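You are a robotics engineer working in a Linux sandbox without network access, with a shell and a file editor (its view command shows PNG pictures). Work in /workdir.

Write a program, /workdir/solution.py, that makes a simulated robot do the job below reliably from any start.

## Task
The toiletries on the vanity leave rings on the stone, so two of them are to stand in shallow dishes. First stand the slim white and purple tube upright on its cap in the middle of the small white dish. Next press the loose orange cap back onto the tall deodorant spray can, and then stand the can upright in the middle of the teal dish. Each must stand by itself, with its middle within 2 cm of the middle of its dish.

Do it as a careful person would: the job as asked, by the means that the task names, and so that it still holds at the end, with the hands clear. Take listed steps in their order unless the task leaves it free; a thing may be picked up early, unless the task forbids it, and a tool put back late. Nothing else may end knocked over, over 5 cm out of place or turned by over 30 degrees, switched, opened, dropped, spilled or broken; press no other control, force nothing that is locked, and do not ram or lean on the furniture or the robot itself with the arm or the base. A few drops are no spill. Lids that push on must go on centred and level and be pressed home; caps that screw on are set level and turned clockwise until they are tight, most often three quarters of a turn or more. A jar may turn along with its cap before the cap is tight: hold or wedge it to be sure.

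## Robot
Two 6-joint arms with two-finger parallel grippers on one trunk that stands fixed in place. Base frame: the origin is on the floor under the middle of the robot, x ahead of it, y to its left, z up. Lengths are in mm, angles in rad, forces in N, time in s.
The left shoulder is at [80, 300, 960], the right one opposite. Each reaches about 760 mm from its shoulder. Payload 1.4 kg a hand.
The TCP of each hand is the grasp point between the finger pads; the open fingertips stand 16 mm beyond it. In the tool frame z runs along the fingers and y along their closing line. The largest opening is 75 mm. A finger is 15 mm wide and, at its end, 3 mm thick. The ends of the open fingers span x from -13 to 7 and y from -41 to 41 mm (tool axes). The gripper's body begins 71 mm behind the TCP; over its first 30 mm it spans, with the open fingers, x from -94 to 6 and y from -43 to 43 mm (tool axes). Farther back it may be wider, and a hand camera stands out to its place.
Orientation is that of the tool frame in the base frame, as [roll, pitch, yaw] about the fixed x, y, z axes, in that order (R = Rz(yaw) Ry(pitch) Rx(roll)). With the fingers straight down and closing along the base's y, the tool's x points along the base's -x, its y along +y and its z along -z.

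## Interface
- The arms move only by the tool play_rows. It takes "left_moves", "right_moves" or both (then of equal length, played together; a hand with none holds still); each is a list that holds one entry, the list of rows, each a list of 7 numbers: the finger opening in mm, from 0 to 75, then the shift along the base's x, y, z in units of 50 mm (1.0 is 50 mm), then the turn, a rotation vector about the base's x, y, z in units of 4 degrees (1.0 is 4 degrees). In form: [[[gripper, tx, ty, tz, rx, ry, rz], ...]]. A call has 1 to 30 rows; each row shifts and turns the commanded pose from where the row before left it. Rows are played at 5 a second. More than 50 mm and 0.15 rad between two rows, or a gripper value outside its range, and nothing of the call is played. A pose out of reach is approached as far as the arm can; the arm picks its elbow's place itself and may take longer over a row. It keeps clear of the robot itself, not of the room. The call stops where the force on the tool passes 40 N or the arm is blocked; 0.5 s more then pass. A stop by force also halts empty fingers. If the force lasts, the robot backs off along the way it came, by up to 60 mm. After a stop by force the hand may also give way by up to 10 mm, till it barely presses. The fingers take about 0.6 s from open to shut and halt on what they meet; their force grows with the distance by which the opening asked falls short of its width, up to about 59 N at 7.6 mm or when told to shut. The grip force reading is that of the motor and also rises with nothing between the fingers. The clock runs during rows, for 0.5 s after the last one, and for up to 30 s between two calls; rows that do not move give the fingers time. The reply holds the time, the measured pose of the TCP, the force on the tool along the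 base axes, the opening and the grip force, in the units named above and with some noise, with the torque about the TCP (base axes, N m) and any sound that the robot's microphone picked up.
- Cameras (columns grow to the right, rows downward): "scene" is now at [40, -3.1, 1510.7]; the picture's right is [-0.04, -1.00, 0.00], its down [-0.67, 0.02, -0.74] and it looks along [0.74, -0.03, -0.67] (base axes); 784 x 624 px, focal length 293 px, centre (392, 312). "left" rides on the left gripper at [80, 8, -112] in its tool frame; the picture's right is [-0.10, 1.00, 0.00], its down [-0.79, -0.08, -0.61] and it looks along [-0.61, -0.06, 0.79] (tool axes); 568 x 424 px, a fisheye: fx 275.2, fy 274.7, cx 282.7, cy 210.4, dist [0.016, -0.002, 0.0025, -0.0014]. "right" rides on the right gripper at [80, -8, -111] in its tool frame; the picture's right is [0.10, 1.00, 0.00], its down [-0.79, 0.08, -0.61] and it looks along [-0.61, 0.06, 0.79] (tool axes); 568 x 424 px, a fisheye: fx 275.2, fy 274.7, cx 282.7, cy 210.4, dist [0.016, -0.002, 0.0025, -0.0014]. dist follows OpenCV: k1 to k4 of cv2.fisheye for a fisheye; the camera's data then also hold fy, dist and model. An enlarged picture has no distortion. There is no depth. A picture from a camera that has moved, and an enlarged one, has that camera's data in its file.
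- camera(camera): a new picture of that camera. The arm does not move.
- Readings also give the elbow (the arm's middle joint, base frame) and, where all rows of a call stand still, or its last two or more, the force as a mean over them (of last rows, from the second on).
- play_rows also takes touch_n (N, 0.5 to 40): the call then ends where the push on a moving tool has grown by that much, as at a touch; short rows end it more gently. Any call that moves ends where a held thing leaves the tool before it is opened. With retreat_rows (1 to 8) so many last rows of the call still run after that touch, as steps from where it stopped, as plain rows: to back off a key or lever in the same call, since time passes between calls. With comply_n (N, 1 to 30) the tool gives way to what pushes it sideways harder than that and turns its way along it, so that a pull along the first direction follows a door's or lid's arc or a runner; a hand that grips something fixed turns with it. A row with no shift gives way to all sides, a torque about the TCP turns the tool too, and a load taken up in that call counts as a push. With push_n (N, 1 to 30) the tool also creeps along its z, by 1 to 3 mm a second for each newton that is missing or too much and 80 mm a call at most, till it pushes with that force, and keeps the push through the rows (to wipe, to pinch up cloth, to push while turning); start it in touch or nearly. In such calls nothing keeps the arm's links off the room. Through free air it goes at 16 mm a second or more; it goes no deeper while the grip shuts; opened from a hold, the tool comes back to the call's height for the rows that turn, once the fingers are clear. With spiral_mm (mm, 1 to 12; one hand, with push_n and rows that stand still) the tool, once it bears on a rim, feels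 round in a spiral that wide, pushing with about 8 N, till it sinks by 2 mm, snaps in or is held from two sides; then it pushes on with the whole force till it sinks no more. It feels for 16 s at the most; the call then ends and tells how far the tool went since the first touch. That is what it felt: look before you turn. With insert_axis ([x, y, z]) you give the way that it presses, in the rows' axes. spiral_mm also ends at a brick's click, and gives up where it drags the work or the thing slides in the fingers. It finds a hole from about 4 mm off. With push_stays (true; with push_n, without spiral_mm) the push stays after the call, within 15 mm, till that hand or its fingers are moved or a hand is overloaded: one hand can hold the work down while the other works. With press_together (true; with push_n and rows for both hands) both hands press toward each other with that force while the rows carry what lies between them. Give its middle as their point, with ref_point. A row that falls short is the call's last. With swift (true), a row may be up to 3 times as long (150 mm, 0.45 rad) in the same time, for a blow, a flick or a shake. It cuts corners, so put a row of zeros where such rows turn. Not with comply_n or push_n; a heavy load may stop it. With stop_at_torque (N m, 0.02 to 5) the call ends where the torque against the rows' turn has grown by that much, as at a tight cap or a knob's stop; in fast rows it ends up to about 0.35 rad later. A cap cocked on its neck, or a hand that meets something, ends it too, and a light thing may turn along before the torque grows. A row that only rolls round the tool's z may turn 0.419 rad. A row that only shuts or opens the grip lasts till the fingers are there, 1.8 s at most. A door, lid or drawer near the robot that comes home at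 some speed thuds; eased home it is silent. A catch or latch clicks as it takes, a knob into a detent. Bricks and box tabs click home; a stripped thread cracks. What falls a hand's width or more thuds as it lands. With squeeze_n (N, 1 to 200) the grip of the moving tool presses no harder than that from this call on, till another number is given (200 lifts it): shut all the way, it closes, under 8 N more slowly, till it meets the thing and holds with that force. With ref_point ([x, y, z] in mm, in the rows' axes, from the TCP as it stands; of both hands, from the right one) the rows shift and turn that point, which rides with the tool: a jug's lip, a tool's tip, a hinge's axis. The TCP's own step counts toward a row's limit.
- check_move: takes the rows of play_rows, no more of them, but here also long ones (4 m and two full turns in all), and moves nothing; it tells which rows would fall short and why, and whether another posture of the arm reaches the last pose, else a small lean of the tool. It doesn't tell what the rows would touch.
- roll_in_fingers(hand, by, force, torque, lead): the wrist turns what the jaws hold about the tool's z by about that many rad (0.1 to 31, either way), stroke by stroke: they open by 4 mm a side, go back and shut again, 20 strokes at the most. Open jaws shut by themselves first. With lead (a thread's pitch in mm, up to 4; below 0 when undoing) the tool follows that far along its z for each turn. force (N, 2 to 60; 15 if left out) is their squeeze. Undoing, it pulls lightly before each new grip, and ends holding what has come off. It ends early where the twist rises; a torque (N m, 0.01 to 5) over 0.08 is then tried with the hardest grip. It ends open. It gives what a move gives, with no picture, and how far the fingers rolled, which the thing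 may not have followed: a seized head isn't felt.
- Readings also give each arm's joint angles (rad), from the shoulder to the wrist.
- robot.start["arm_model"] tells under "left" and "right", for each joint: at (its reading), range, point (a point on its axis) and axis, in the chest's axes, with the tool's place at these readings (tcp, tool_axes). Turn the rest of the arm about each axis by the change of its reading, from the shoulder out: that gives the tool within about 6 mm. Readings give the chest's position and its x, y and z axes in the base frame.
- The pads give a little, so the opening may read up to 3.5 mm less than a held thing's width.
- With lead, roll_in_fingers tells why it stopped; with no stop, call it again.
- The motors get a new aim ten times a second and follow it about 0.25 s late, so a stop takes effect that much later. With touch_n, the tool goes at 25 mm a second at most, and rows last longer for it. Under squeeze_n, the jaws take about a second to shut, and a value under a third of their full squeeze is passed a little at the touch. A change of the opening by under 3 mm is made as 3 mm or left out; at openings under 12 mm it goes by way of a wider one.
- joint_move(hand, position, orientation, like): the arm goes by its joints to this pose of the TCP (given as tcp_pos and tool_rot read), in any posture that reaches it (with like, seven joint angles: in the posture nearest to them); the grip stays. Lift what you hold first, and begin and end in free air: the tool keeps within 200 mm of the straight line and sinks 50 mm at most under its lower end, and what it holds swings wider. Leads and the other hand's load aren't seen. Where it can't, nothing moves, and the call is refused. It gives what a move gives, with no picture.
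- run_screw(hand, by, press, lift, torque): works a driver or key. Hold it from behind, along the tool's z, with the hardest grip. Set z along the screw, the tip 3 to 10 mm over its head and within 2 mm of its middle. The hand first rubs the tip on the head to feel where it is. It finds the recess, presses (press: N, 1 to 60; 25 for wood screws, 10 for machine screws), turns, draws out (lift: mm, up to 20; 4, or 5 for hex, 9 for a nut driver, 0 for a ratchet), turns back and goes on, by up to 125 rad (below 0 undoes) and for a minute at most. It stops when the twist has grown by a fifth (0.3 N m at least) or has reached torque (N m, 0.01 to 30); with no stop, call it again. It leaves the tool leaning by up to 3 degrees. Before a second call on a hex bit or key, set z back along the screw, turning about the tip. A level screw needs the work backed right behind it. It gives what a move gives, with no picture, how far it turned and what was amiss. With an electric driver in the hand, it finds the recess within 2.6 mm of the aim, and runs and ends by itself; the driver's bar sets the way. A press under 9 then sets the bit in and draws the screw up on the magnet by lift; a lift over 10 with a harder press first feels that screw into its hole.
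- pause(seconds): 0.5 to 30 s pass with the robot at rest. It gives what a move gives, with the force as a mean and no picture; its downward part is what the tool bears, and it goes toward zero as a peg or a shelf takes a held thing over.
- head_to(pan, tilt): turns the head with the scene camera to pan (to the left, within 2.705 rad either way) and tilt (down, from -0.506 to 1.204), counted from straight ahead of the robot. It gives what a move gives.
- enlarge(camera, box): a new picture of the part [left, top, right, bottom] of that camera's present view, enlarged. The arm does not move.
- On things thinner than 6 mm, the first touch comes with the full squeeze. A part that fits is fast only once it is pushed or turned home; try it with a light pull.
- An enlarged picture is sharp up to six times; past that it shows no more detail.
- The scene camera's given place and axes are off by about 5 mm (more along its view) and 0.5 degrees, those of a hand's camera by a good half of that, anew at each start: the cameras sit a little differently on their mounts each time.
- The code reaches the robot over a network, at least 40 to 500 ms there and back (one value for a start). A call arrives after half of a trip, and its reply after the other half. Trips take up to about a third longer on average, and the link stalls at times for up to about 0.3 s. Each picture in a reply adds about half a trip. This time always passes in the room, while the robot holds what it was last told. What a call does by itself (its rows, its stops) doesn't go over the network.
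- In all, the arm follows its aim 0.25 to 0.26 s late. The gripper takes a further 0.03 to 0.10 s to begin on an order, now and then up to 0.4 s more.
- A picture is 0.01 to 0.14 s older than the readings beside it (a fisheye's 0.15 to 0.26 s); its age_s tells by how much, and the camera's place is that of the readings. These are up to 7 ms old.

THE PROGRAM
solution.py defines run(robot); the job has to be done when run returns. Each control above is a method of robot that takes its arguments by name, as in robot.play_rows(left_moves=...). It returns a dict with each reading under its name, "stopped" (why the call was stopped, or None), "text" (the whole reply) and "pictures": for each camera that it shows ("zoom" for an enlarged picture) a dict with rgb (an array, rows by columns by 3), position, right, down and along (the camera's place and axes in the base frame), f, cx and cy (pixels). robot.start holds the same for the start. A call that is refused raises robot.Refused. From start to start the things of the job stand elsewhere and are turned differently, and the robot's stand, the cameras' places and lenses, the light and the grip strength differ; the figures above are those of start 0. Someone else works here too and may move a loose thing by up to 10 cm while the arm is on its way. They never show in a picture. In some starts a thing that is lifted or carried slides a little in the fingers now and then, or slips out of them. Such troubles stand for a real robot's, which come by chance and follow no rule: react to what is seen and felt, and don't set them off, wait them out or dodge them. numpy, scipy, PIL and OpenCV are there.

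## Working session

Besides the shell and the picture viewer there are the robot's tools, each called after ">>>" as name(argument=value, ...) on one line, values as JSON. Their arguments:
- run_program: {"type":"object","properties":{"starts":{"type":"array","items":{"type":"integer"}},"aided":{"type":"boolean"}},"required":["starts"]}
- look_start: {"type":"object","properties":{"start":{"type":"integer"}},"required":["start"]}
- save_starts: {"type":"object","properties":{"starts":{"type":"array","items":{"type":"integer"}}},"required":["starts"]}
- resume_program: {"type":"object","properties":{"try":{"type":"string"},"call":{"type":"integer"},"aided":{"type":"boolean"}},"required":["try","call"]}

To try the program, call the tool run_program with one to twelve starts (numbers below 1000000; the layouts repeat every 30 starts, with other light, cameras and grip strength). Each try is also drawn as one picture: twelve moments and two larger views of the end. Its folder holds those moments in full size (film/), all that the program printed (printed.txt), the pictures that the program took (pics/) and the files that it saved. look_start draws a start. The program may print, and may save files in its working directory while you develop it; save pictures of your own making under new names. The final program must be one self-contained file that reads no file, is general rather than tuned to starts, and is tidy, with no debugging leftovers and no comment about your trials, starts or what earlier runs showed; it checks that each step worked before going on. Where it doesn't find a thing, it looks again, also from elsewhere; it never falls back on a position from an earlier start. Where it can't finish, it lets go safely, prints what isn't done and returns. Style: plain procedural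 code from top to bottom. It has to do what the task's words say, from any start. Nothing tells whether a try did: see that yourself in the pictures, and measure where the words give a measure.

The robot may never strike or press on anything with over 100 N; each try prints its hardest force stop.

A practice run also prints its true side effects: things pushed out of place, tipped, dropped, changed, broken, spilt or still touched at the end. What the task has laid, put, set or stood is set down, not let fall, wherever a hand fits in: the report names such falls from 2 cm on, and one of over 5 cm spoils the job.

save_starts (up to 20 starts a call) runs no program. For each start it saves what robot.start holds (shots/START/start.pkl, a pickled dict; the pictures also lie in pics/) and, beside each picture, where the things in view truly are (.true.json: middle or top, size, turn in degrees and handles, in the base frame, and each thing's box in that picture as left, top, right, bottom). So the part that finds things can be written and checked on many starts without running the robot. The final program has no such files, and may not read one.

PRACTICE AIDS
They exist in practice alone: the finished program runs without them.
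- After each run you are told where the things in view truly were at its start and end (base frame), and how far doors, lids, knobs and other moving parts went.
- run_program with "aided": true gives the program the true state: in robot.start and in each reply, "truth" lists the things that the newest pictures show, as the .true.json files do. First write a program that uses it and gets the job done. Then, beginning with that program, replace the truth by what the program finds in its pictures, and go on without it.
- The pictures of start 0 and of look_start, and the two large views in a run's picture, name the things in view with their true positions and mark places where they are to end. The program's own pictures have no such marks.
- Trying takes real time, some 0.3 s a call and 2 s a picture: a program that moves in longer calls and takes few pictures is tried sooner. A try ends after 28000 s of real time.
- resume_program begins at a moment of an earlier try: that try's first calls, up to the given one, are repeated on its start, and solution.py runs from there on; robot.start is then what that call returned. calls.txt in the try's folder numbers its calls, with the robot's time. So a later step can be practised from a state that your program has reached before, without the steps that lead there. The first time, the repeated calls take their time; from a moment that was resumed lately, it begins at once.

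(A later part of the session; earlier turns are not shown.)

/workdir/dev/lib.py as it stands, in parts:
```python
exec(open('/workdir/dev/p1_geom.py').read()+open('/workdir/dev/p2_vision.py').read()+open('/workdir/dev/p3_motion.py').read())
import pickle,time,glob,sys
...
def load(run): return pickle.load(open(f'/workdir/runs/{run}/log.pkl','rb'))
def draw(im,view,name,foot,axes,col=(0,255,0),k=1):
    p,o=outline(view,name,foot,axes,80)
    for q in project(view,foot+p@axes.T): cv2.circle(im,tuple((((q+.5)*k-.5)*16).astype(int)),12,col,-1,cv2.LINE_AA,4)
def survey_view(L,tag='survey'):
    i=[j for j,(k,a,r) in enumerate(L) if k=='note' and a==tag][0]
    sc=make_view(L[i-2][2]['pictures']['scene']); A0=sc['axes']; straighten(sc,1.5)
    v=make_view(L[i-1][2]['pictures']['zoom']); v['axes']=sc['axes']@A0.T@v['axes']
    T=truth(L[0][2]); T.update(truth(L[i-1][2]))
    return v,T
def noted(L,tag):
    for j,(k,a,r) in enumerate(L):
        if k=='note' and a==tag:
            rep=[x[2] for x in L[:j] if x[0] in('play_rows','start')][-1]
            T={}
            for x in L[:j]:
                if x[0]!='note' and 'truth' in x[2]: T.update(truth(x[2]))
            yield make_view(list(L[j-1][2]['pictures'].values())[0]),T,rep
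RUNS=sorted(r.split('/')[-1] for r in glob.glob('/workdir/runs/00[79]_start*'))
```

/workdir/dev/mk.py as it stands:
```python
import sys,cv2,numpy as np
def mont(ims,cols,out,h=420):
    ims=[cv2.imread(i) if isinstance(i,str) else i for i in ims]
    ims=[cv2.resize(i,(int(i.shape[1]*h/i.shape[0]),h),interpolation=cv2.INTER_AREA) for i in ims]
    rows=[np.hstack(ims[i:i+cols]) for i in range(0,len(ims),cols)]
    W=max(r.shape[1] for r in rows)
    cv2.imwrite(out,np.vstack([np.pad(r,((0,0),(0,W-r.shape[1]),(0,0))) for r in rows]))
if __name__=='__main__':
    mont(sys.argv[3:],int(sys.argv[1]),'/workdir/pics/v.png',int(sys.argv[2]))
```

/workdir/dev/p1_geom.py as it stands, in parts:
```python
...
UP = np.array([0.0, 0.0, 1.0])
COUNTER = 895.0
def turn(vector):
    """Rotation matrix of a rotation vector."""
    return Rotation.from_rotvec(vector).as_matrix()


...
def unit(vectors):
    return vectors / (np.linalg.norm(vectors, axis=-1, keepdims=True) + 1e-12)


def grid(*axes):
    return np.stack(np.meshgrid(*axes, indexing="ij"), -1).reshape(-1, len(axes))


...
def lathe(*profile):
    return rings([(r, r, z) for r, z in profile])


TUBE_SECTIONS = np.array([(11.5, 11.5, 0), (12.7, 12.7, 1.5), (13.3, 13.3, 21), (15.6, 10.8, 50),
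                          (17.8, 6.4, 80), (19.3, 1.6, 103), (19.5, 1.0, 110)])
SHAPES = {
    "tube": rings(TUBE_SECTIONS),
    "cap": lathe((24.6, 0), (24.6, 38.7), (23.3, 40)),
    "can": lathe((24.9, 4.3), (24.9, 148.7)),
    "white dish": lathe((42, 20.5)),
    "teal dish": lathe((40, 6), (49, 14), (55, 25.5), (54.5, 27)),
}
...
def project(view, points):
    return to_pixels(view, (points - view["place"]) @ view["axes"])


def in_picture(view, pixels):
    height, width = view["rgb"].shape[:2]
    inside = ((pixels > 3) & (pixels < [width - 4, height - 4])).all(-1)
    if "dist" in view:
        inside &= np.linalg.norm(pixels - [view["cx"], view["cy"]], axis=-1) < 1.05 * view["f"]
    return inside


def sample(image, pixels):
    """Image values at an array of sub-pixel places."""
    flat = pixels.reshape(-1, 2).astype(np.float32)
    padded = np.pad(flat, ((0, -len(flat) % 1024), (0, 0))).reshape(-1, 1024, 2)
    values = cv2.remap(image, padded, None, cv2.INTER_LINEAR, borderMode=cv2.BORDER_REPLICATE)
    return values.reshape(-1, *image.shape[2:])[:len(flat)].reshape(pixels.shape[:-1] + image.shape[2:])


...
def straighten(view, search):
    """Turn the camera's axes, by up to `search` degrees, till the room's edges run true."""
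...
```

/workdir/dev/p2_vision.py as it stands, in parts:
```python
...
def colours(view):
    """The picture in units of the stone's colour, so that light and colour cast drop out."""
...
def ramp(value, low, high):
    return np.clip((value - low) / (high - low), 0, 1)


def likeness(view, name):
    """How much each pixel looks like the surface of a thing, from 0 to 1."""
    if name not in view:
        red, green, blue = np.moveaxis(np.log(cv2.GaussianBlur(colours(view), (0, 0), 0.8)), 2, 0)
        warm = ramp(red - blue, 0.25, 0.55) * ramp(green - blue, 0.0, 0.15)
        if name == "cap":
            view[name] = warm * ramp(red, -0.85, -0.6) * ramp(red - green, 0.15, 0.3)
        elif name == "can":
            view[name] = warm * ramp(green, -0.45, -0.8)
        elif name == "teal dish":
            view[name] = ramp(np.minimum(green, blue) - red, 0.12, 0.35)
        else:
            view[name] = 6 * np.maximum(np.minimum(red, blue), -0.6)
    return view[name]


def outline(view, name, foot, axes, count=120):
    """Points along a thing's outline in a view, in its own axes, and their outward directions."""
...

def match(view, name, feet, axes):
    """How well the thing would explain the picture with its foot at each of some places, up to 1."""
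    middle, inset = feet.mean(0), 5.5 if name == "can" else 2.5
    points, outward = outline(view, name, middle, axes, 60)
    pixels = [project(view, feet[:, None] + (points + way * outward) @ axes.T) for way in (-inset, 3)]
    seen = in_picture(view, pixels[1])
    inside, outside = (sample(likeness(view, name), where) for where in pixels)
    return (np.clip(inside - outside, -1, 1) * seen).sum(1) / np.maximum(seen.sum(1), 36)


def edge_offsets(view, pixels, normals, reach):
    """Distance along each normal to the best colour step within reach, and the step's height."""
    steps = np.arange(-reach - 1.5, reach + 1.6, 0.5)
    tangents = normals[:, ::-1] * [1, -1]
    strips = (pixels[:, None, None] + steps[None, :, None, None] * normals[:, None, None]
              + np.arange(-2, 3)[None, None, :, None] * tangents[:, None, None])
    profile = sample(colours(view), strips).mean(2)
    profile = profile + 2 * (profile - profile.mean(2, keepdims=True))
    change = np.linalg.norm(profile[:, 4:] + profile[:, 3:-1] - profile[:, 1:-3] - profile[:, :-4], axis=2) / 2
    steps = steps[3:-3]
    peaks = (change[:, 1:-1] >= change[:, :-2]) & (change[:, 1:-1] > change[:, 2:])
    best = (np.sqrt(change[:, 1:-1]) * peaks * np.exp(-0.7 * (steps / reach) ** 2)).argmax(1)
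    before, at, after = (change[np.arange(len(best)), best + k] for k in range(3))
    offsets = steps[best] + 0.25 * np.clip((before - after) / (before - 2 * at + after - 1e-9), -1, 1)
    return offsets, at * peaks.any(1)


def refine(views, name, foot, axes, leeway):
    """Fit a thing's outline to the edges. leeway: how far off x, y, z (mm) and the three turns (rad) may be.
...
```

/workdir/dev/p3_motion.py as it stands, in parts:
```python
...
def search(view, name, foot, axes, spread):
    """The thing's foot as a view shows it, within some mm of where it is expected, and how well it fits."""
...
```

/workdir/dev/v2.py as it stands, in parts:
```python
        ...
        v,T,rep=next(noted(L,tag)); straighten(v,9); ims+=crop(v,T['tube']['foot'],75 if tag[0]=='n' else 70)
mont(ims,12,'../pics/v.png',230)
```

View /workdir/pics/v.png

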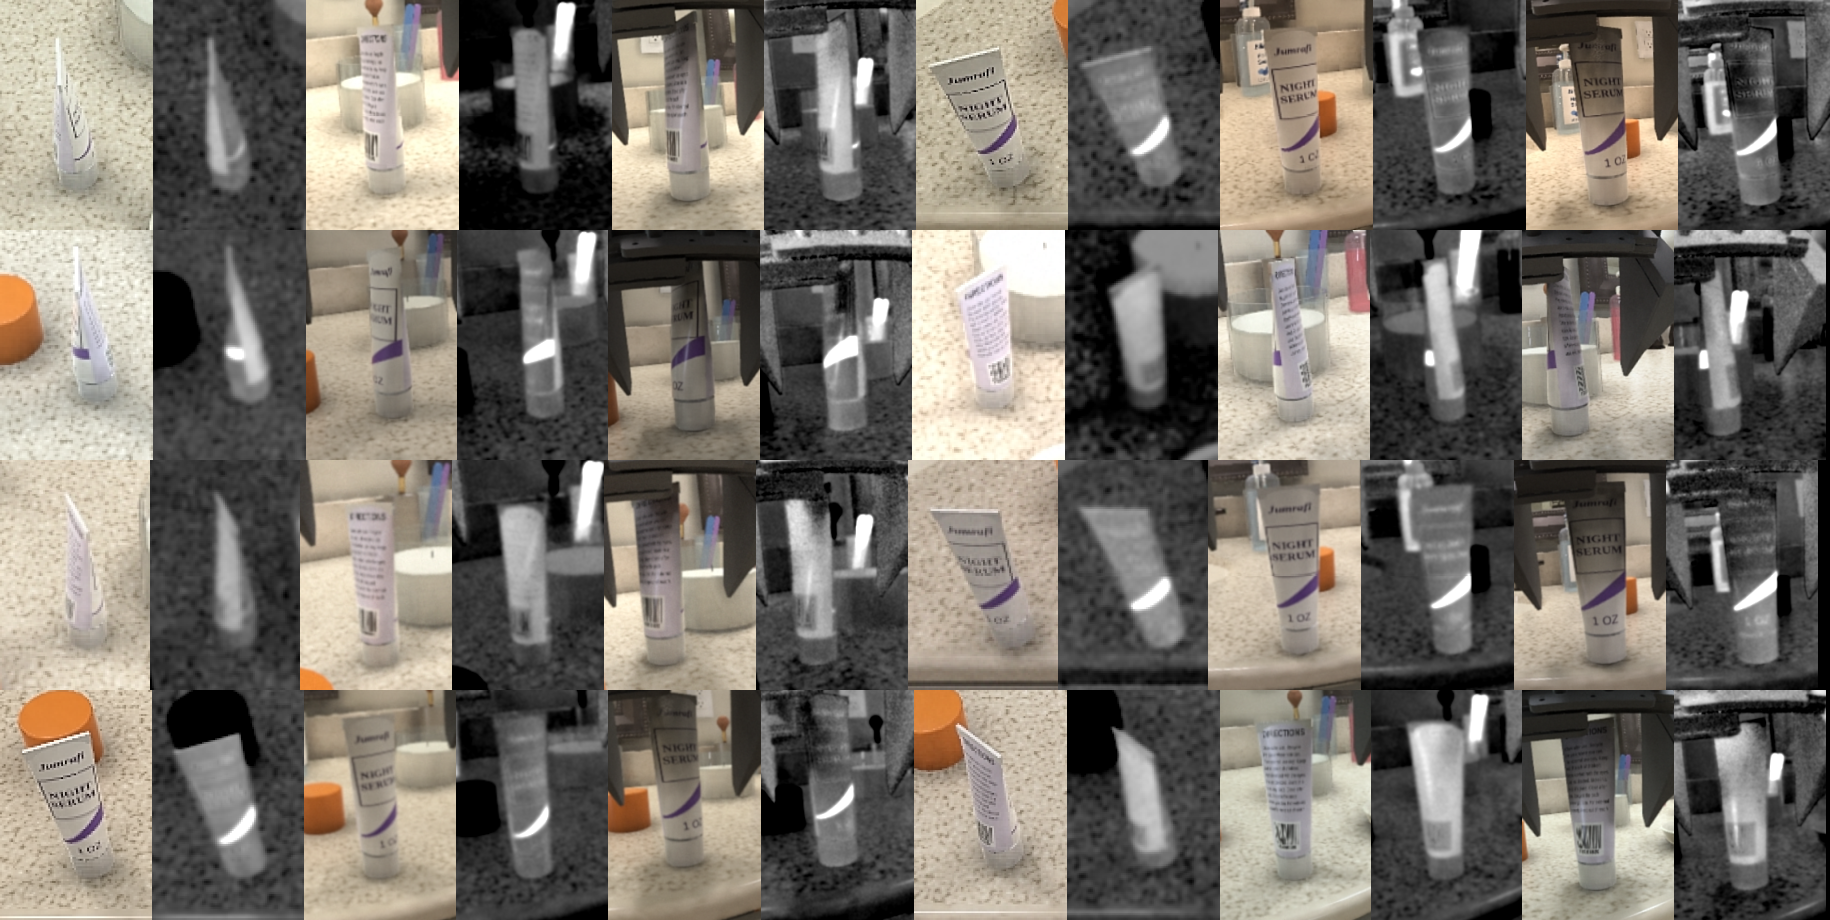

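```bash
cd /workdir/dev; python3 - <<'E'
s=open('p2_vision.py').read()
s=s.replace('''        elif name == "teal dish":
            view[name] = ramp(np.minimum(green, blue) - red, 0.12, 0.35)
''','''        elif name == "teal dish":
            view[name] = ramp(np.minimum(green, blue) - red, 0.12, 0.35)
        elif name == "tube":
            view[name] = ramp(blue - (red + green) / 2, 0.0, 0.09) * ramp(green - red, 0.16, 0.08)
''')
s+='''def scan(view, name, poses):
    """Search the whole counter for a thing in any of some poses (height of the foot, axes)."""
    best = 0.0, None, None
    for corner in grid(np.arange(330, 800, 96), np.arange(-432, 430, 96)):
        for height, axes in poses:
            feet = grid(corner[0] + np.arange(0, 96, 4), corner[1] + np.arange(0, 96, 4), [COUNTER + height])
            scores = match(view, name, feet, axes)
            if scores.max() > best[0]:
                best = scores.max(), feet[scores.argmax()], axes
    return best


'''
open('p2_vision.py','w').write(s)
s=open('p1_geom.py').read()
s=s.replace('''    "teal dish": lathe''','''    "candle": lathe((45, 50)),
    "teal dish": lathe''')
open('p1_geom.py','w').write(s)
E
cat > t11.py <<'E'
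from lib import *
I=np.eye(3)
for run in RUNS:
    v,T=survey_view(load(run)); t0=time.time(); out=[]; ref=None
    for name in ('teal dish','white dish','cap','can','tube','candle'):
        poses=[(0,turn(UP*a)) for a in np.radians(np.arange(0,180,30))] if name=='tube' else [(0,I)]
        sc,f,A=scan(v,name,poses)
        f,A,sh=refine([v],name,f,A,[4,4,0,0,0,0.3 if name=='tube' else 0])
        e=(f-T[name]['foot'])[:2]
        if ref is None: ref=e
        out.append(f'{name[:5]} {sc:.2f} {sh:.2f} {e-ref}'+(f" {(np.degrees(np.arctan2(A[1,0],A[0,0]))-T[name]['yaw']+90)%180-90:.0f}" if name=='tube' else ''))
    print(run[9:],' | '.join(out[1:]),round(time.time()-t0,1))
E
python3 t11.py
```

```text
1 white 0.94 0.88 [0.9 1.6] | cap 1.00 1.00 [1.9 3.6] | can 0.55 0.97 [ 2.5 -1.2] | tube 0.56 0.85 [1.7 3. ] -2 | candl 0.91 0.53 [0.5 1.4] 2.2
2 white 0.96 0.99 [0.1 1.3] | cap 1.00 1.00 [1.3 3. ] | can 0.60 0.97 [ 2.6 -0.6] | tube 0.70 0.90 [0.8 1.6] -3 | candl 0.96 0.49 [4.3 0.3] 2.2Traceback (most recent call last):
  File "/workdir/dev/t11.py", line 9, in <module>
    e=(f-T[name]['foot'])[:2]
         ~^^^^^^
KeyError: 'candle'
```

```bash
cd /workdir/dev; sed -i "s/^    T=truth(L\[0\]\[2\]); T.update(truth(L\[i-1\]\[2\]))/    T=truth(L[0][2]); T.update(truth(L[i-1][2])); T.setdefault('candle',{'foot':T['white dish']['foot']+[190,28,0]})/" lib.py; python3 t11.py
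```

```text
1 white 0.94 0.88 [0.9 1.6] | cap 1.00 1.00 [1.9 3.6] | can 0.55 0.97 [ 2.5 -1.2] | tube 0.56 0.85 [1.7 3. ] -2 | candl 0.91 0.53 [0.5 1.4] 1.9
2 white 0.96 0.99 [0.1 1.3] | cap 1.00 1.00 [1.3 3. ] | can 0.60 0.97 [ 2.6 -0.6] | tube 0.70 0.90 [0.8 1.6] -3 | candl 0.96 0.49 [4.3 0.3] 2.0
9 white 0.87 0.99 [0.7 1.1] | cap 0.99 1.00 [1.8 2.5] | can 0.68 1.00 [ 2.4 -0.2] | tube 0.48 0.82 [6.2 5.7] 10 | candl 0.99 0.52 [4.6 1.1] 2.1
63 white 0.88 0.93 [0.1 2. ] | cap 0.98 1.00 [1.8 5. ] | can 0.55 0.98 [ 3.3 -0.4] | tube 0.80 0.84 [6.  4.5] -7 | candl 0.96 0.47 [ 3.7 -0.1] 1.7
64 white 0.89 0.98 [0.  0.8] | cap 0.93 1.00 [2.  2.8] | can 0.46 0.96 [ 2.7 -1. ] | tube 0.58 0.86 [-2.8  1.8] -7 | candl 0.90 0.42 [1.8 2.7] 1.7
65 white 0.84 0.97 [0.1 0.2] | cap 0.98 1.00 [1.3 0.9] | can 0.47 0.90 [ 0.4 -0.6] | tube 0.47 0.52 [19.3  4.1] 16 | candl 0.67 0.49 [-0.7 -0.1] 1.8
66 white 0.94 0.93 [0.5 0.4] | cap 0.96 1.00 [1.4 0.8] | can 0.57 0.80 [ 1.1 -0.3] | tube 0.80 0.90 [1.8 0.7] -6 | candl 0.90 0.59 [3.1 0.6] 2.1
67 white 0.93 1.00 [ 0.6 -0.4] | cap 1.00 1.00 [ 1.4 -1. ] | can 0.45 0.88 [ 1.3 -0.8] | tube 0.72 0.86 [ 1.9 -0.7] -6 | candl 0.97 0.61 [-0.1 -0.1] 2.0
68 white 0.88 1.00 [ 0.3 -0.8] | cap 0.99 1.00 [ 0.7 -1.3] | can 0.54 0.87 [-0.7 -0.2] | tube 0.48 0.59 [-5.4 -0.6] -22 | candl 0.95 0.62 [ 0.9 -0.1] 2.1
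70 white 0.82 1.00 [ 1. -0.] | cap 0.98 1.00 [ 1.8 -0.2] | can 0.53 0.39 [1.8 1.6] | tube 0.59 0.85 [3.3 0.3] 0 | candl 0.95 0.55 [-0.2 -0.7] 2.0
71 white 0.82 0.99 [0.3 0.7] | cap 0.66 0.93 [0.5 1.2] | can 0.63 0.88 [1.8 0.5] | tube 0.56 0.82 [2.6 2.4] 0 | candl 0.93 0.56 [-1.2  0.9] 2.0
72 white 0.83 0.90 [-0.7  1.6] | cap 0.71 0.96 [1.3 4.4] | can 0.56 0.97 [ 2.  -1.6] | tube 0.70 0.94 [0.5 4.5] -3 | candl 0.88 0.47 [5.5 3.8] 2.1
73 white 0.93 0.99 [0.2 1. ] | cap 0.98 1.00 [0.8 2.1] | can 0.58 0.95 [ 2. -1.] | tube 0.39 0.78 [8.1 1.2] 3 | candl 0.87 0.62 [3.4 2.4] 2.1
74 white 0.84 0.98 [0.4 0.8] | cap 0.87 0.97 [1.7 2.1] | can 0.63 0.96 [ 2.7 -0.9] | tube 0.61 0.73 [13.6  5.7] -18 | candl 0.95 0.47 [-0.4  1.2] 2.1
75 white 0.90 1.00 [0.5 0.4] | cap 0.54 0.83 [1.6 1.3] | can 0.55 0.91 [ 1.7 -0.3] | tube 0.77 0.81 [1.2 1.2] 0 | candl 0.96 0.54 [2.4 2.1] 1.9
```

```bash
cd /workdir/dev; cat > t12.py <<'E'
from lib import *
I=np.eye(3)
ang=np.radians(np.arange(0,360,2.)); zs=np.arange(110,0,-0.5)
A,Z=np.meshgrid(ang,zs); a=np.interp(Z,TUBE_SECTIONS[:,2],TUBE_SECTIONS[:,0]); b=np.interp(Z,TUBE_SECTIONS[:,2],TUBE_SECTIONS[:,1])
P=np.stack([a*np.cos(A),b*np.sin(A),Z],-1); N=unit(np.stack([b*np.cos(A),a*np.sin(A),0*Z],-1))
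acc=np.zeros(A.shape+(3,)); W=np.zeros(A.shape)+1e-6
for run in RUNS:
    v,T=survey_view(load(run)); e=[]
    for n in ('white dish','cap'):
        sc,f,_=scan(v,n,[(0,I)]); e.append(refine([v],n,f,I,[4,4,0,0,0,0])[0]-T[n]['foot'])
    f=T['tube']['foot']+np.mean(e,0); R=turn(UP*np.radians(T['tube']['yaw']))
    w=np.maximum((N@R.T*unit(v['place']-f)).sum(-1)-0.2,0)**2
    acc+=w[...,None]*np.log(sample(colours(v),project(v,f+P@R.T))); W+=w
t=acc/W[...,None]; ch=t[...,2]-(t[...,0]+t[...,1])/2
print(np.round(100*ch[::10,::10]).astype(int))
mont([np.clip(np.exp(t)[...,::-1]*200,0,255).astype(np.uint8),(np.clip(ch/0.4,0,1)*255).astype(np.uint8)[...,None].repeat(3,2)],2,'../pics/v.png',660)
E
python3 t12.py
```

```text
[[ 4  4  5  8 10 10  9  6 -3  3  4  5  5  5  5  6  5  1]
 [ 6  6  9 12 17 16 13 11 -1  4  3  5  5  6  6  6  6  2]
 [ 5  8 12 12 13 13 13 13 -1  4  3  5  6  7  7  7  6  1]
 [ 5  9 11 12 13 13 13 13  4  5  4  4  6  8  8  7  6  1]
 [ 7  8 11 12 12 13 13 13  4  6  4  6  6  6  7  7  7  2]
 [ 7  9 11 12 12 13 13 12  5  7  5  5  5  6  6  7  7  4]
 [ 8  9 10 11 12 13 12 12  6  7  4  5  5  6  7  7  7  3]
 [ 8  9 11 11 12 12 13 12  7  7  5  5  7  7  7  6  6  4]
 [ 7  9 10 11 12 13 12 12  9  7  5  5  5  7  8  8  7  5]
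 [ 8 10 10 11 12 12 12 12 10  7  4  6  6  6  7  7  6  4]
 [ 9 10 10 11 12 12 12 12 10  7  4  5  5  5  6  6  7  6]
 [14 10 10 11 11 12 12 12 10  7  3  3  5  6  6 10 25 31]
 [13 10 10 11 11 11 11 11 10  7  3  3  4  5 13 46 45 35]
 [ 9  9 10  6  6  7  8 11 10  6  2  2  4 18 51 38 16  8]
 [ 8 10  9  4  1  5  6 11 10  7  4  7 25 41 14  7  5  4]
 [ 8 10  9  5  2  5  6 11 10  9  7 10  9  5  6  6  5  5]
 [ 7 10  9  5  4  5  7 11 10  6  2  2  3  4  5  6  5  4]
 [ 8  9  8  8  8  9  9 10 10  6  2  2  3  6  6  6  6  5]
 [ 5  5  4  4  4  5  5  6  6  4  3  3  2  3  4  6  5  6]
 [ 3  2  2  2  2  2  3  2  3  3  2  1  2  3  5  6  6  5]
 [ 3  2  2  2  2  2  3  3  3  3  2  1  2  3  4  6  7  6]
 [ 3  2  1  1  1  1  2  2  3  3  1  0  2  3  5  5  5  4]]
```

View /workdir/pics/v.png

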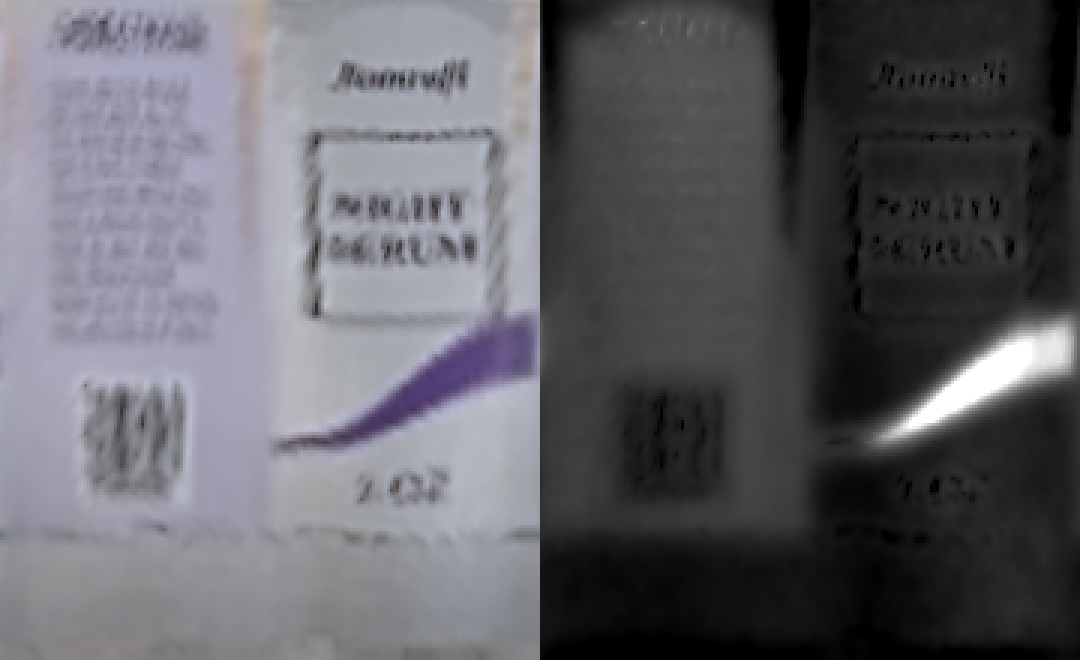

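```bash
cd /workdir/dev; python3 - <<'E'
s=open('p2_vision.py').read()
s=s.replace('''            view[name] = ramp(blue - (red + green) / 2, 0.0, 0.09) * ramp(green - red, 0.16, 0.08)
''','''            view[name] = ramp(blue - (red + green) / 2, -0.02, 0.2) * ramp(green - red, 0.2, 0.1)
''')
i=s.index('def match('); j=s.index('def edge_offsets')
s=s[:i]+'''def tube_skin():
    """Points all over the tube, their normals, and how blue its print is there."""
    degrees, z = grid(np.arange(6, 360, 12), np.arange(1.5, 109, 3)).T
    wide, deep = (np.interp(z, TUBE_SECTIONS[:, 2], TUBE_SECTIONS[:, k]) for k in (0, 1))
    cos, sin = np.cos(np.radians(degrees)), np.sin(np.radians(degrees))
    barcode = (np.abs(degrees - 90) < 36) & (np.abs(z - 36) < 10)
    tint = np.where(z < 21, 0.25, np.where((degrees < 180) & ~barcode, 0.62, 0.35))
    along_band = (degrees - 215) / 145
    tint += 0.65 * (along_band > 0) * ramp(np.abs(z - 36 - 17.5 * along_band) - 5.5 * along_band, 2, -1)
    return np.column_stack([wide * cos, deep * sin, z]), unit(np.column_stack([deep * cos, wide * sin, 0 * z])), tint


def match_tube(view, feet, axes):
    """Correlation of the picture with the tube's print and its plain surroundings."""
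    middle = feet.mean(0)
    skin, normals, tint = tube_skin()
    facing = normals @ unit((view["place"] - middle) @ axes * [1, 1, 0])
    points, outward = outline(view, "tube", middle, axes, 90)
    points = np.vstack([skin[facing > 0.35], points + 2 * outward, points + 4.5 * outward])
    expected = np.concatenate([tint[facing > 0.35], np.full(180, 0.09)])
    pixels = project(view, feet[:, None] + points @ axes.T)
    weights = in_picture(view, pixels) * ramp(sample(colours(view), pixels)[..., 2], 0.2, 0.4) + 1e-6
    weights /= np.maximum(weights.sum(1, keepdims=True), 0.6 * len(points))
    seen, expected = (values - (weights * values).sum(1, keepdims=True) / weights.sum(1, keepdims=True)
                      for values in (sample(likeness(view, "tube"), pixels), expected))
    return (weights * seen * expected).sum(1) / np.sqrt(
        ((weights * seen ** 2).sum(1) + 0.003) * ((weights * expected ** 2).sum(1) + 0.003))


def match(view, name, feet, axes):
    """How well the thing would explain the picture with its foot at each of some places, up to 1."""
    if name == "tube":
        return match_tube(view, feet, axes)
    middle, inset = feet.mean(0), 5.5 if name == "can" else 2.5
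    points, outward = outline(view, name, middle, axes, 60)
    pixels = [project(view, feet[:, None] + (points + way * outward) @ axes.T) for way in (-inset, 3)]
    seen = in_picture(view, pixels[1])
    inside, outside = (sample(likeness(view, name), where) for where in pixels)
    return (np.clip(inside - outside, -1, 1) * seen).sum(1) / np.maximum(seen.sum(1), 36)


'''+s[j:]
i=s.index('def scan(')
s=s[:i]+'''def climb(view, name, foot, axes, free):
    """Improve a match in ever finer steps; free marks which of x, y, z and the three turns may change."""
    for step in (3.0, 2.0, 2.0, 1.0, 1.0, 0.5):
        shifts = grid(*[[-step, 0, step] if loose else [0] for loose in free[:3]])
        swings = [0 * UP] + [sense * step * size * way for way, loose, size in zip(np.eye(3), free[3:], (0.015, 0.015, 0.04))
                             for sense in (-1, 1) if loose]
        middle, trials = SHAPES[name].mean(0), []
        for swing in swings:
            turned = turn(swing) @ axes
            feet = foot + shifts + (axes - turned) @ middle
            scores = match(view, name, feet, turned)
            trials.append((scores.max(), feet[scores.argmax()], turned))
        score, foot, axes = max(trials, key=lambda trial: trial[0])
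    return score, foot, axes


def scan(view, name, poses):
    """Search the whole counter for a thing in any of some poses (height of the foot, axes)."""
    found = [(0.0, None, None)]
    for corner in grid(np.arange(330, 800, 96), np.arange(-432, 430, 96)):
        for height, axes in poses:
            feet = grid(corner[0] + np.arange(0, 96, 4), corner[1] + np.arange(0, 96, 4), [COUNTER + height])
            middles = project(view, feet + axes @ SHAPES[name].mean(0))
            feet = feet[sample(likeness(view, name), middles) > 0.25] if name == "tube" else feet
            if len(feet):
                scores = match(view, name, feet, axes)
                found.append((scores.max(), feet[scores.argmax()], axes))
    return sorted(found, key=lambda trial: -trial[0])


'''
open('p2_vision.py','w').write(s)
E
cat > t13.py <<'E'
from lib import *
I=np.eye(3)
def yaw(A): return np.degrees(np.arctan2(A[1,0],A[0,0]))
for run in RUNS:
    L=load(run); v,T=survey_view(L); t0=time.time(); e=[]
    for n in ('white dish','cap'):
        sc,f,_=scan(v,n,[(0,I)])[0]; e.append(refine([v],n,f,I,[4,4,0,0,0,0])[0]-T[n]['foot'])
    F=scan(v,'tube',[(0,turn(UP*a)) for a in np.radians(np.arange(0,360,30))]); sc,f,A=F[0]
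    other=[x for x in F if x[1] is not None and np.linalg.norm(x[1]-f)>60][0]
    sc2,f,A=climb(v,'tube',f,A,[1,1,0,0,0,1])
    print(run[9:],f'{sc:.2f} {sc2:.2f} other {other[0]:.2f}',(f-T['tube']['foot']-np.mean(e,0))[:2],round((yaw(A)-T['tube']['yaw']+180)%360-180),round(time.time()-t0,1),end=' | ')
    for tag in ('far tube','near tube','at tube'):
      for v,T,rep in noted(L,tag):
        straighten(v,9); f0=T['tube']['foot']; st=np.arange(-24,25,4); feet=f0+grid(st,st,st)
        s=match(v,'tube',feet,A); sc,f,A2=climb(v,'tube',feet[s.argmax()],A,[1,1,1,0,0,1])
        print(f'{sc:.2f}',f0-f,end=' ')
        if tag=='near tube':
            g,sc,sh=search(v,'cap',T['cap']['foot'],I,24); print('(cap',T['cap']['foot']-g if sc>.6 else None,')',end=' ')
    print()
E
python3 t13.py
```

```text
1 0.79 0.89 other 0.52 [0.2 0.1] 0 2.0 | 0.88 [-3.   2.  -0.5] 0.71 [-18.5   8.   10.5] (cap [-1.7  0.3  2. ] ) 0.79 [-30.   10.    9.5] 
2 0.88 0.90 other 0.53 [-1.  -0.3] -1 1.5 | 0.89 [-6.5  4.   1. ] 0.85 [-7.5  4.   0.5] (cap [-5.3  0.4 -0.6] ) 0.83 [-24.5  12.5   7.5] 
9 0.73 0.80 other 0.56 [-0.4  1.7] -15 1.3 | 0.78 [-23.5   4.   17.5] 0.70 [-21.   4.  12.] (cap None ) 0.61 [22.5 -9.   0.5] 
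63 0.84 0.87 other 0.53 [4.1 1.2] -14 2.3 | 0.87 [-17.5   8.  -14. ] 0.85 [-27.  -20.5  -6. ] (cap [  3.7 -10.   -4.5] ) 0.68 [-19.   8. -18.] 
64 0.85 0.92 other 0.53 [0.7 0.3] 0 2.4 | 0.85 [ 4.5  4.5 -5. ] 0.84 [-4.  8. -3.] (cap [-0.4  5.7 -3.4] ) 0.73 [-5.5  6.5 -2. ] 
65 0.75 0.80 other 0.56 [ 2.  -0.2] 10 3.1 | 0.87 [-3.5 -2.   0. ] 0.84 [-7.5  1.   3. ] (cap [-4.9  1.6  3.7] ) 0.71 [-17. -14.   4.] 
66 0.90 0.91 other 0.55 [1.1 0.5] -6 2.8 | 0.86 [-11.5   3.5  -0.5] 0.83 [-8.5  4.  -4. ] (cap [-11.7   3.2  -1.7] ) 0.81 [-24.  12.   3.] 
67 0.87 0.90 other 0.51 [0.6 0.1] -7 2.0 | 0.85 [-19.  11.   3.] 0.84 [-13.5   6.5  -0.5] (cap [-10.7   2.4  -1.5] ) 0.82 [-23.   15.    4.5] 
68 0.87 0.90 other 0.64 [1.6 0.6] 0 1.9 | 0.82 [-13.5  -9.    5.5] 0.85 [ 0.5 -1.  11.5] (cap [-0.6 -3.6  7.4] ) 0.84 [-14.5  -6.5   4.5] 
70 0.73 0.81 other 0.50 [0.6 0.6] -6 1.9 | 0.79 [-11.5   8.5  10.5] 0.77 [-15.    8.5   9.5] (cap None ) 0.68 [17.   1.5 -1.5] 
71 0.73 0.81 other 0.52 [-1.5  1. ] -23 2.4 | 0.78 [-25.    2.   16.5] 0.75 [-21.5   2.    8.5] (cap [-12.3  -0.4   2.4] ) 0.66 [-18.5   0.5  -8.5] 
72 0.87 0.87 other 0.55 [0.3 2.4] -13 1.4 | 0.86 [-14.5  -3.    6.5] 0.83 [-22.5  -1.    5. ] (cap None ) 0.76 [-20.5  -2.    6.5] 
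73 0.62 0.63 other 0.56 [-0.1 -0. ] 2 1.1 | 0.83 [-15.5   0.    4. ] 0.70 [-25.    5.   10.5] (cap None ) 0.78 [-10.5  -2.    1. ] 
74 0.79 0.83 other 0.57 [6.5 3.3] 129 2.0 | 0.59 [ 23.5 -12.5 -30.5] 0.55 [ 22.5 -13.  -22. ] (cap [-14.    1.4   4.7] ) 0.66 [ 5.  -7.  -4.5] 
75 0.84 0.90 other 0.51 [ 0.6 -0.2] 8 1.5 | 0.92 [-0.5 -1.   3. ] 0.92 [-5.5  0.   4.5] (cap [-7.7  0.1  6. ] ) 0.91 [-7.5 -1.   5.5] 
```

```bash
cd /workdir/dev; python3 - <<'E'
s=open('p2_vision.py').read()
i=s.index('def tube_skin('); j=s.index('def match(')
s=s[:i]+'''def tube_skin():
    """Points all over the tube, their normals, and how blue and how dark its print is there."""
    degrees, z = grid(np.arange(6, 360, 12), np.arange(2, 109, 3)).T
    wide, deep = (np.interp(z, TUBE_SECTIONS[:, 2], TUBE_SECTIONS[:, k]) for k in (0, 1))
    cos, sin = np.cos(np.radians(degrees)), np.sin(np.radians(degrees))

    def patch(first, last, low, high):
        return ramp(np.minimum(degrees - first, last - degrees), -8, 8) * ramp(np.minimum(z - low, high - z), -2, 2)

    along_band = (degrees - 215) / 145
    band = (along_band > 0) * ramp(np.abs(z - 36 - 17.5 * along_band) - 5.5 * along_band, 2, -1)
    barcode = patch(56, 124, 27, 45.5)
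    tint = 0.25 + 0.1 * (z > 21) + 0.27 * (patch(0, 180, 21, 115) - barcode) + 0.65 * band
    ink = (band + 0.7 * barcode + 0.3 * patch(-9, 369, 19.5, 22) + 0.25 * patch(32, 135, 53, 97) + 0.5 * patch(32, 140, 101, 107)
           + 0.55 * patch(220, 318, 66, 78) + 0.35 * patch(222, 312, 95, 99.5) + 0.3 * patch(240, 300, 26, 31))
    return np.column_stack([wide * cos, deep * sin, z]), unit(np.column_stack([deep * cos, wide * sin, 0 * z])), tint, ink


def darkness(view, scale):
    """How much darker each pixel is than its surroundings, for print seen at `scale` pixels a mm."""
    size = int(6 * scale) * 2 + 1
    if size not in view:
        light = np.log(colours(view)[..., 1])
        view[size] = cv2.GaussianBlur(np.minimum(cv2.morphologyEx(light, cv2.MORPH_BLACKHAT, np.ones((size, size))), 1.0),
                                      (0, 0), 1.2 * scale)
    return view[size]


def correlation(seen, expected, weights):
    weights = weights / np.maximum(weights.sum(1, keepdims=True), 0.6 * len(expected))
    seen, expected = (values - (weights * values).sum(1, keepdims=True) / weights.sum(1, keepdims=True)
                      for values in (seen, expected))
    return (weights * seen * expected).sum(1) / np.sqrt(
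        ((weights * seen ** 2).sum(1) + 0.003) * ((weights * expected ** 2).sum(1) + 0.003))


def match_tube(view, feet, axes):
    """Correlation of the picture with the tube's print and its plain surroundings."""
    middle = feet.mean(0)
    skin, normals, tint, ink = tube_skin()
    facing = normals @ unit((view["place"] - middle) @ axes * [1, 1, 0]) > 0.35
    points, outward = outline(view, "tube", middle, axes, 90)
    points = np.vstack([skin[facing], points + 2 * outward, points + 4.5 * outward])
    pixels = project(view, feet[:, None] + points @ axes.T)
    weights = in_picture(view, pixels) * ramp(sample(colours(view)[..., 2], pixels), 0.15, 0.35) + 1e-6
    scale = view["f"] / np.linalg.norm(view["place"] - middle - 55 * axes[:, 2])
    return (0.6 * correlation(sample(likeness(view, "tube"), pixels), np.append(tint[facing], [0.09] * 180), weights)
            + 0.4 * correlation(sample(darkness(view, min(scale, 4)), pixels[:, :-180]), ink[facing], weights[:, :-180]))


'''+s[j:]
open('p2_vision.py','w').write(s)
E
python3 t13.py
```

```text
1 0.53 0.60 other 0.44 [-1.3 -0.9] -14 2.7 | 0.76 [-3.5  2.5  0.5] 0.67 [-5.5  2.5  2. ] (cap [-1.7  0.3  2. ] ) 0.72 [-27.5   8.5   6.5] 
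2 0.64 0.71 other 0.47 [0.  0.2] -3 2.0 | 0.74 [-6.   4.   0.5] 0.73 [-5.5  3.  -1. ] (cap [-5.3  0.4 -0.6] ) 0.65 [-19.5   9.    3.5] 
9 0.65 0.77 other 0.35 [-0.9  1.7] -14 1.6 | 0.74 [-4.   0.5  4. ] 0.67 [-24.    4.5  13.5] (cap None ) 0.58 [-6.5  0.   4.5] 
63 0.80 0.82 other 0.35 [2.1 0.7] -6 2.8 | 0.78 [-15.5   7.  -13.5] 0.80 [-12.5 -22.   -4. ] (cap [  3.7 -10.   -4.5] ) 0.54 [-16.5   8.  -11. ] 
64 0.74 0.84 other 0.39 [1.2 0.3] 0 2.9 | 0.83 [ 2.5  5.5 -3.5] 0.82 [-0.5  6.5 -4. ] (cap [-0.4  5.7 -3.4] ) 0.72 [-1.5  5.  -2.5] 
65 0.59 0.68 other 0.44 [0.5 0.3] 6 3.7 | 0.80 [-15.5   2.5   8.5] 0.79 [-11.5   2.5   5. ] (cap [-4.9  1.6  3.7] ) 0.66 [-18.5 -15.5   3. ] 
66 0.78 0.81 other 0.43 [-0.4 -0.5] -3 3.1 | 0.78 [-13.5   5.    1.5] 0.77 [-8.5  4.  -2.5] (cap [-11.7   3.2  -1.7] ) 0.64 [-24.  12.   1.] 
67 0.74 0.79 other 0.42 [ 0.1 -0.4] -6 2.2 | 0.76 [-10.5   5.5  -0.5] 0.77 [-10.    5.   -2.5] (cap [-10.7   2.4  -1.5] ) 0.65 [-18.5  11.5   0.5] 
68 0.63 0.66 other 0.43 [1.1 1.1] 4 2.2 | 0.67 [-13.5  -9.    5. ] 0.71 [-0.5  0.  12. ] (cap [-0.6 -3.6  7.4] ) 0.69 [-15.5  -5.5   4.5] 
70 0.70 0.80 other 0.44 [0.1 0.1] -6 2.0 | 0.76 [-7.5  8.   5.5] 0.72 [-14.    8.5   8. ] (cap None ) 0.64 [9.5 3.  0. ] 
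71 0.72 0.79 other 0.36 [-1.   1.5] -4 2.3 | 0.71 [ 1. -4. -2.] 0.71 [-8.5 -0.5  1. ] (cap [-12.3  -0.4   2.4] ) 0.60 [-12.   -0.5 -11.5] 
72 0.78 0.80 other 0.46 [-0.2  1.9] -12 1.7 | 0.72 [-12.5  -3.5   4.5] 0.76 [-28.5  -0.5  12. ] (cap None ) 0.66 [-12.5  -4.    2. ] 
73 0.59 0.60 other 0.45 [-0.1 -0. ] 1 1.5 | 0.57 [-16.    0.    5.5] 0.57 [-26.   5.  12.] (cap None ) 0.57 [-12.5  -1.    2.5] 
74 0.65 0.80 other 0.38 [ 0.  -0.2] -5 2.6 | 0.76 [-14.5   3.5   5.5] 0.76 [-15.5   3.    4.5] (cap [-14.    1.4   4.7] ) 0.64 [-15.5   3.    4. ] 
75 0.74 0.73 other 0.37 [0.1 0.3] 7 2.0 | 0.83 [-8.  0.  8.] 0.83 [-6.5  0.   5. ] (cap [-7.7  0.1  6. ] ) 0.79 [-9.5 -1.   5.5] 
```

```bash
cd /workdir/dev; cat > t14.py <<'E'
from lib import *
ims=[]
def stone_map(view):
    cells=grid(np.arange(300,800,2.),np.arange(-400,400,2.),[COUNTER]); px=project(view,cells)
    top=np.log(sample(colours(view),px)).reshape(250,400,3)
    smooth=cv2.GaussianBlur(top,(0,0),2)
    speckle=cv2.medianBlur(np.abs(top-smooth).mean(2),5); speckle=cv2.blur(speckle,(5,5))
    plain=(np.abs(smooth-smooth.mean(2,keepdims=True)).max(2)<0.05)&(np.abs(smooth.mean(2)+0.15)<0.3)&in_picture(view,px).reshape(250,400)
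    ok=plain&(speckle>0.45*np.percentile(speckle[plain],70))
    return np.exp(top),speckle/np.percentile(speckle[plain],70),ok
for run in [RUNS[i] for i in (0,4,5,7,9)]:
    v,T=survey_view(load(run)); top,sp,ok=stone_map(v)
    d=cv2.distanceTransform(cv2.medianBlur(ok.astype(np.uint8),5),cv2.DIST_L2,5)*2
    g=lambda a:(np.clip(a,0,1)*255).astype(np.uint8)[::-1,::-1,None].repeat(3,2)
    ims+=[np.clip(top[::-1,::-1,::-1]*200,0,255).astype(np.uint8),g(sp/1.5),g(0.4*ok+0.6*(d>35)),g(likeness(v,'can'))[::-1,::-1][100:500,100:740]]
mont(ims,4,'../pics/v.png',260)
E
python3 t14.py
```

```text
(no output)
```

View /workdir/pics/v.png

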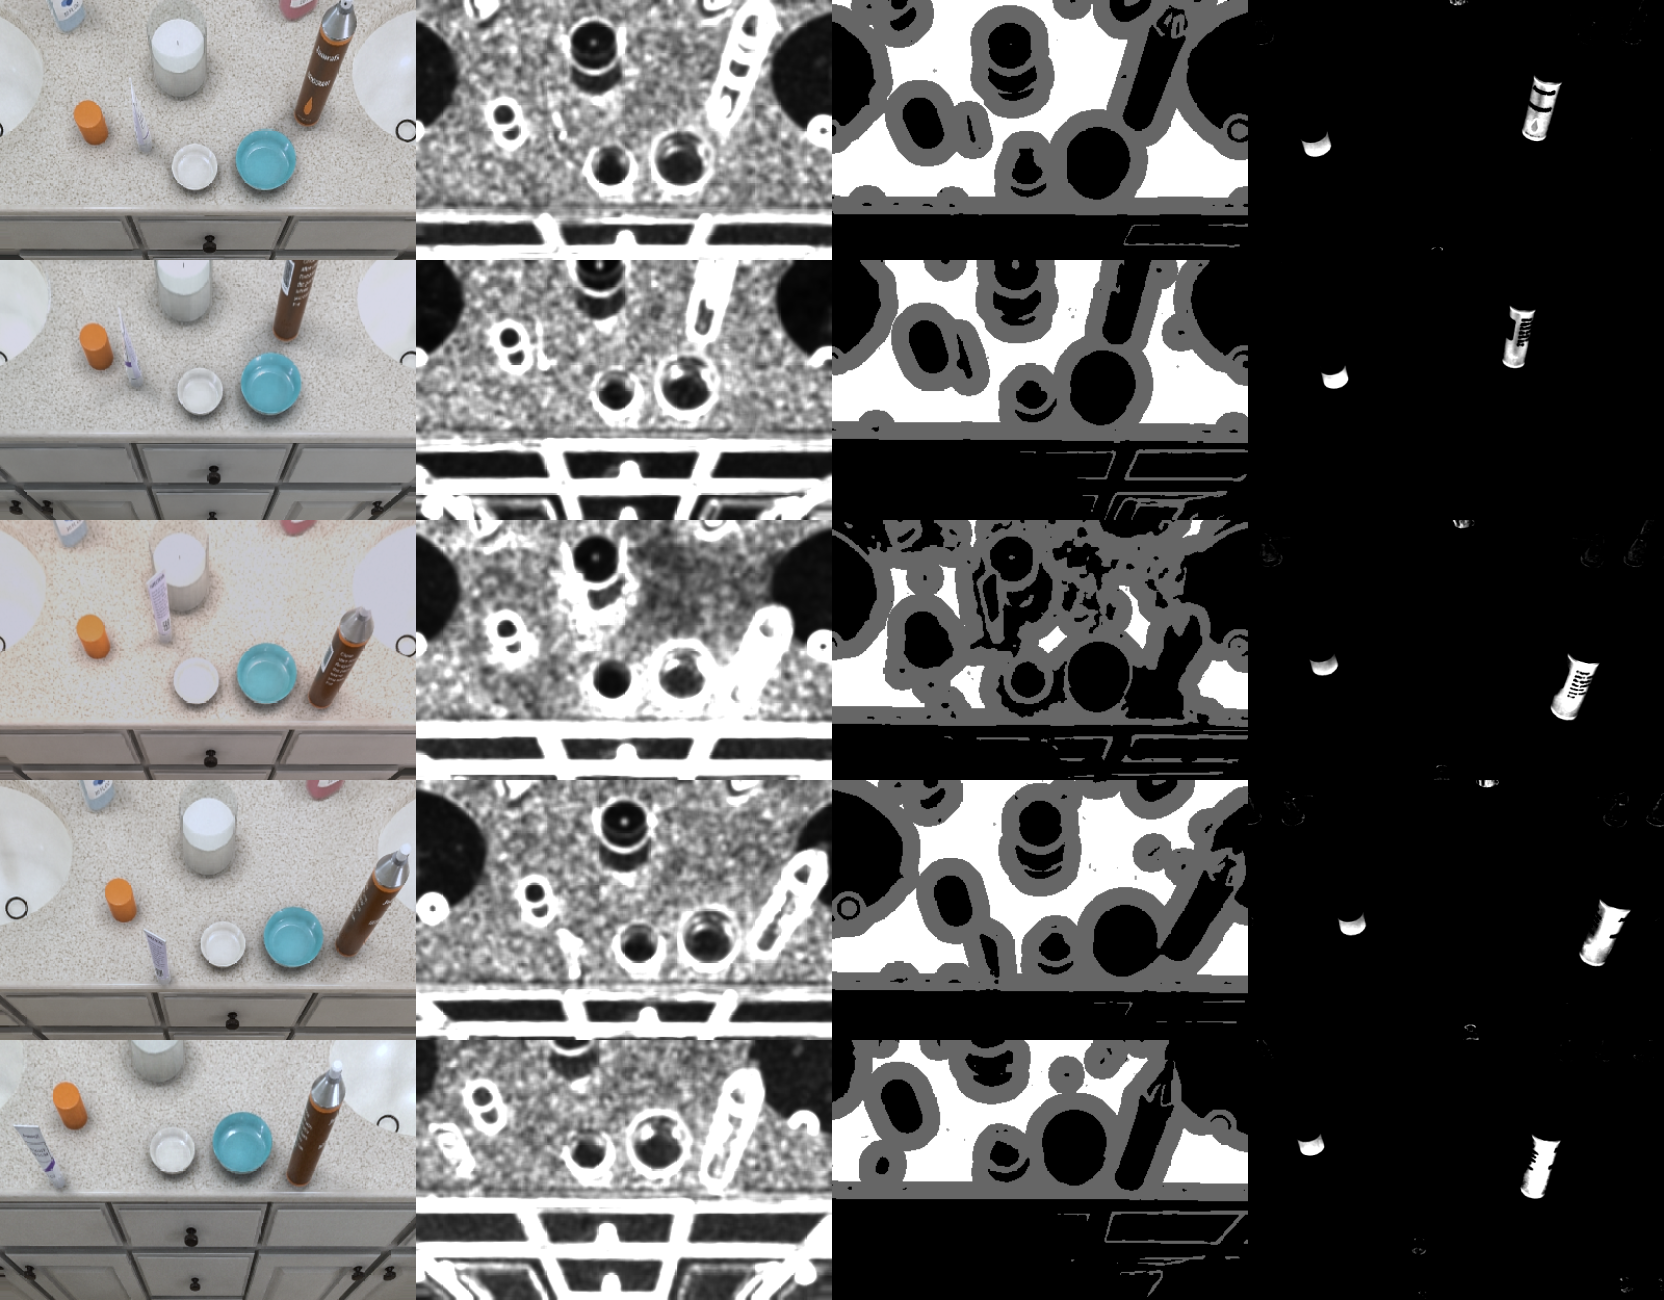

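```bash
cd /workdir/dev; cat > t15.py <<'E'
from lib import *
import lib
I=np.eye(3); ims=[]
for run,tag in [('009_start64','far tube'),('009_start66','near tube'),('009_start68','far tube'),('009_start65','far tube'),('009_start71','over dish'),('009_start75','over dish')]:
    L=load(run); v,T,rep=next(noted(L,tag)); straighten(v,9)
    T.setdefault('candle',{'foot':T['white dish']['foot']+[190,28,0]})
    ref='cap' if 'tube' in tag else 'can'
    g,sc,sh=search(v,ref,T[ref]['foot'],I,24); v['place']=v['place']+T[ref]['foot']-g
    im=cv2.resize(v['rgb'][:,:,::-1],None,fx=2,fy=2,interpolation=cv2.INTER_CUBIC)
    print(run,round(sc,2),end=' ')
    for n in ('cap','candle','white dish','teal dish','can'):
        draw(im,v,n,T[n]['foot'],I,k=2); g,sc,sh=search(v,n,T[n]['foot'],I,8)
        if sc>.4: print(n,g-T[n]['foot'],round(sc,2),round(sh,2),end=' | ')
    print(); ims.append(im[::-1,::-1][330:,100:-60])
mont(ims,2,'../pics/v.png',480)
E
python3 t15.py
```

```text
009_start64 0.93 cap [ 0. -0. -0.] 0.93 1.0 | candle [-4.3  0.4  2.5] 0.84 0.68 | white dish [-4.2  2.4  3.6] 0.86 0.95 | teal dish [-1.1 -2.3 -0.2] 0.72 0.9 | can [ 1.8 -6.   0.8] 0.77 1.0 | 
009_start66 0.97 cap [ 0.   0.1 -0. ] 0.96 1.0 | white dish [-9.8  4.   4.1] 0.72 0.75 | teal dish [ 0.7 -9.  -0.1] 0.64 0.78 | can [  4.5 -11.7  -3.6] 0.45 0.52 | 
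009_start68 0.5 cap [-3.9  0.3  3.6] 0.48 0.58 | candle [-3.7 12.3  4.7] 0.77 0.86 | white dish [ 8.5 -2.4 -0.1] 0.68 0.91 | teal dish [12.3 -1.4 -1.4] 0.65 0.87 | can [13.7  0.8 -1.7] 0.8 0.93 | 
009_start65 0.89 cap [ 0.3  0.1 -0.2] 0.89 1.0 | candle [-4.6  5.2  2.7] 0.7 0.89 | white dish [ 4.  -0.9 -0.1] 0.92 0.98 | teal dish [ 6.7 -3.  -1.9] 0.84 0.82 | can [ 8.1 -3.8  0. ] 0.8 0.93 | 
009_start71 0.34 cap [ 9.3 -0.3 -1.4] 0.83 1.0 | candle [-4.1 -2.4  2.7] 1.0 0.92 | white dish [ 1.7 -2.   2.8] 0.53 0.58 | teal dish [ 4.5 -4.  -0.6] 0.74 0.8 | 
009_start75 0.58 candle [-1.9 13.   8.7] 0.99 0.5 | white dish [-3.6  3.  -5.9] 0.4 0.31 | teal dish [-11.1  11.4   7.5] 0.78 0.77 | can [ 5.7 -6.2 -2.8] 0.58 0.51 | 
```

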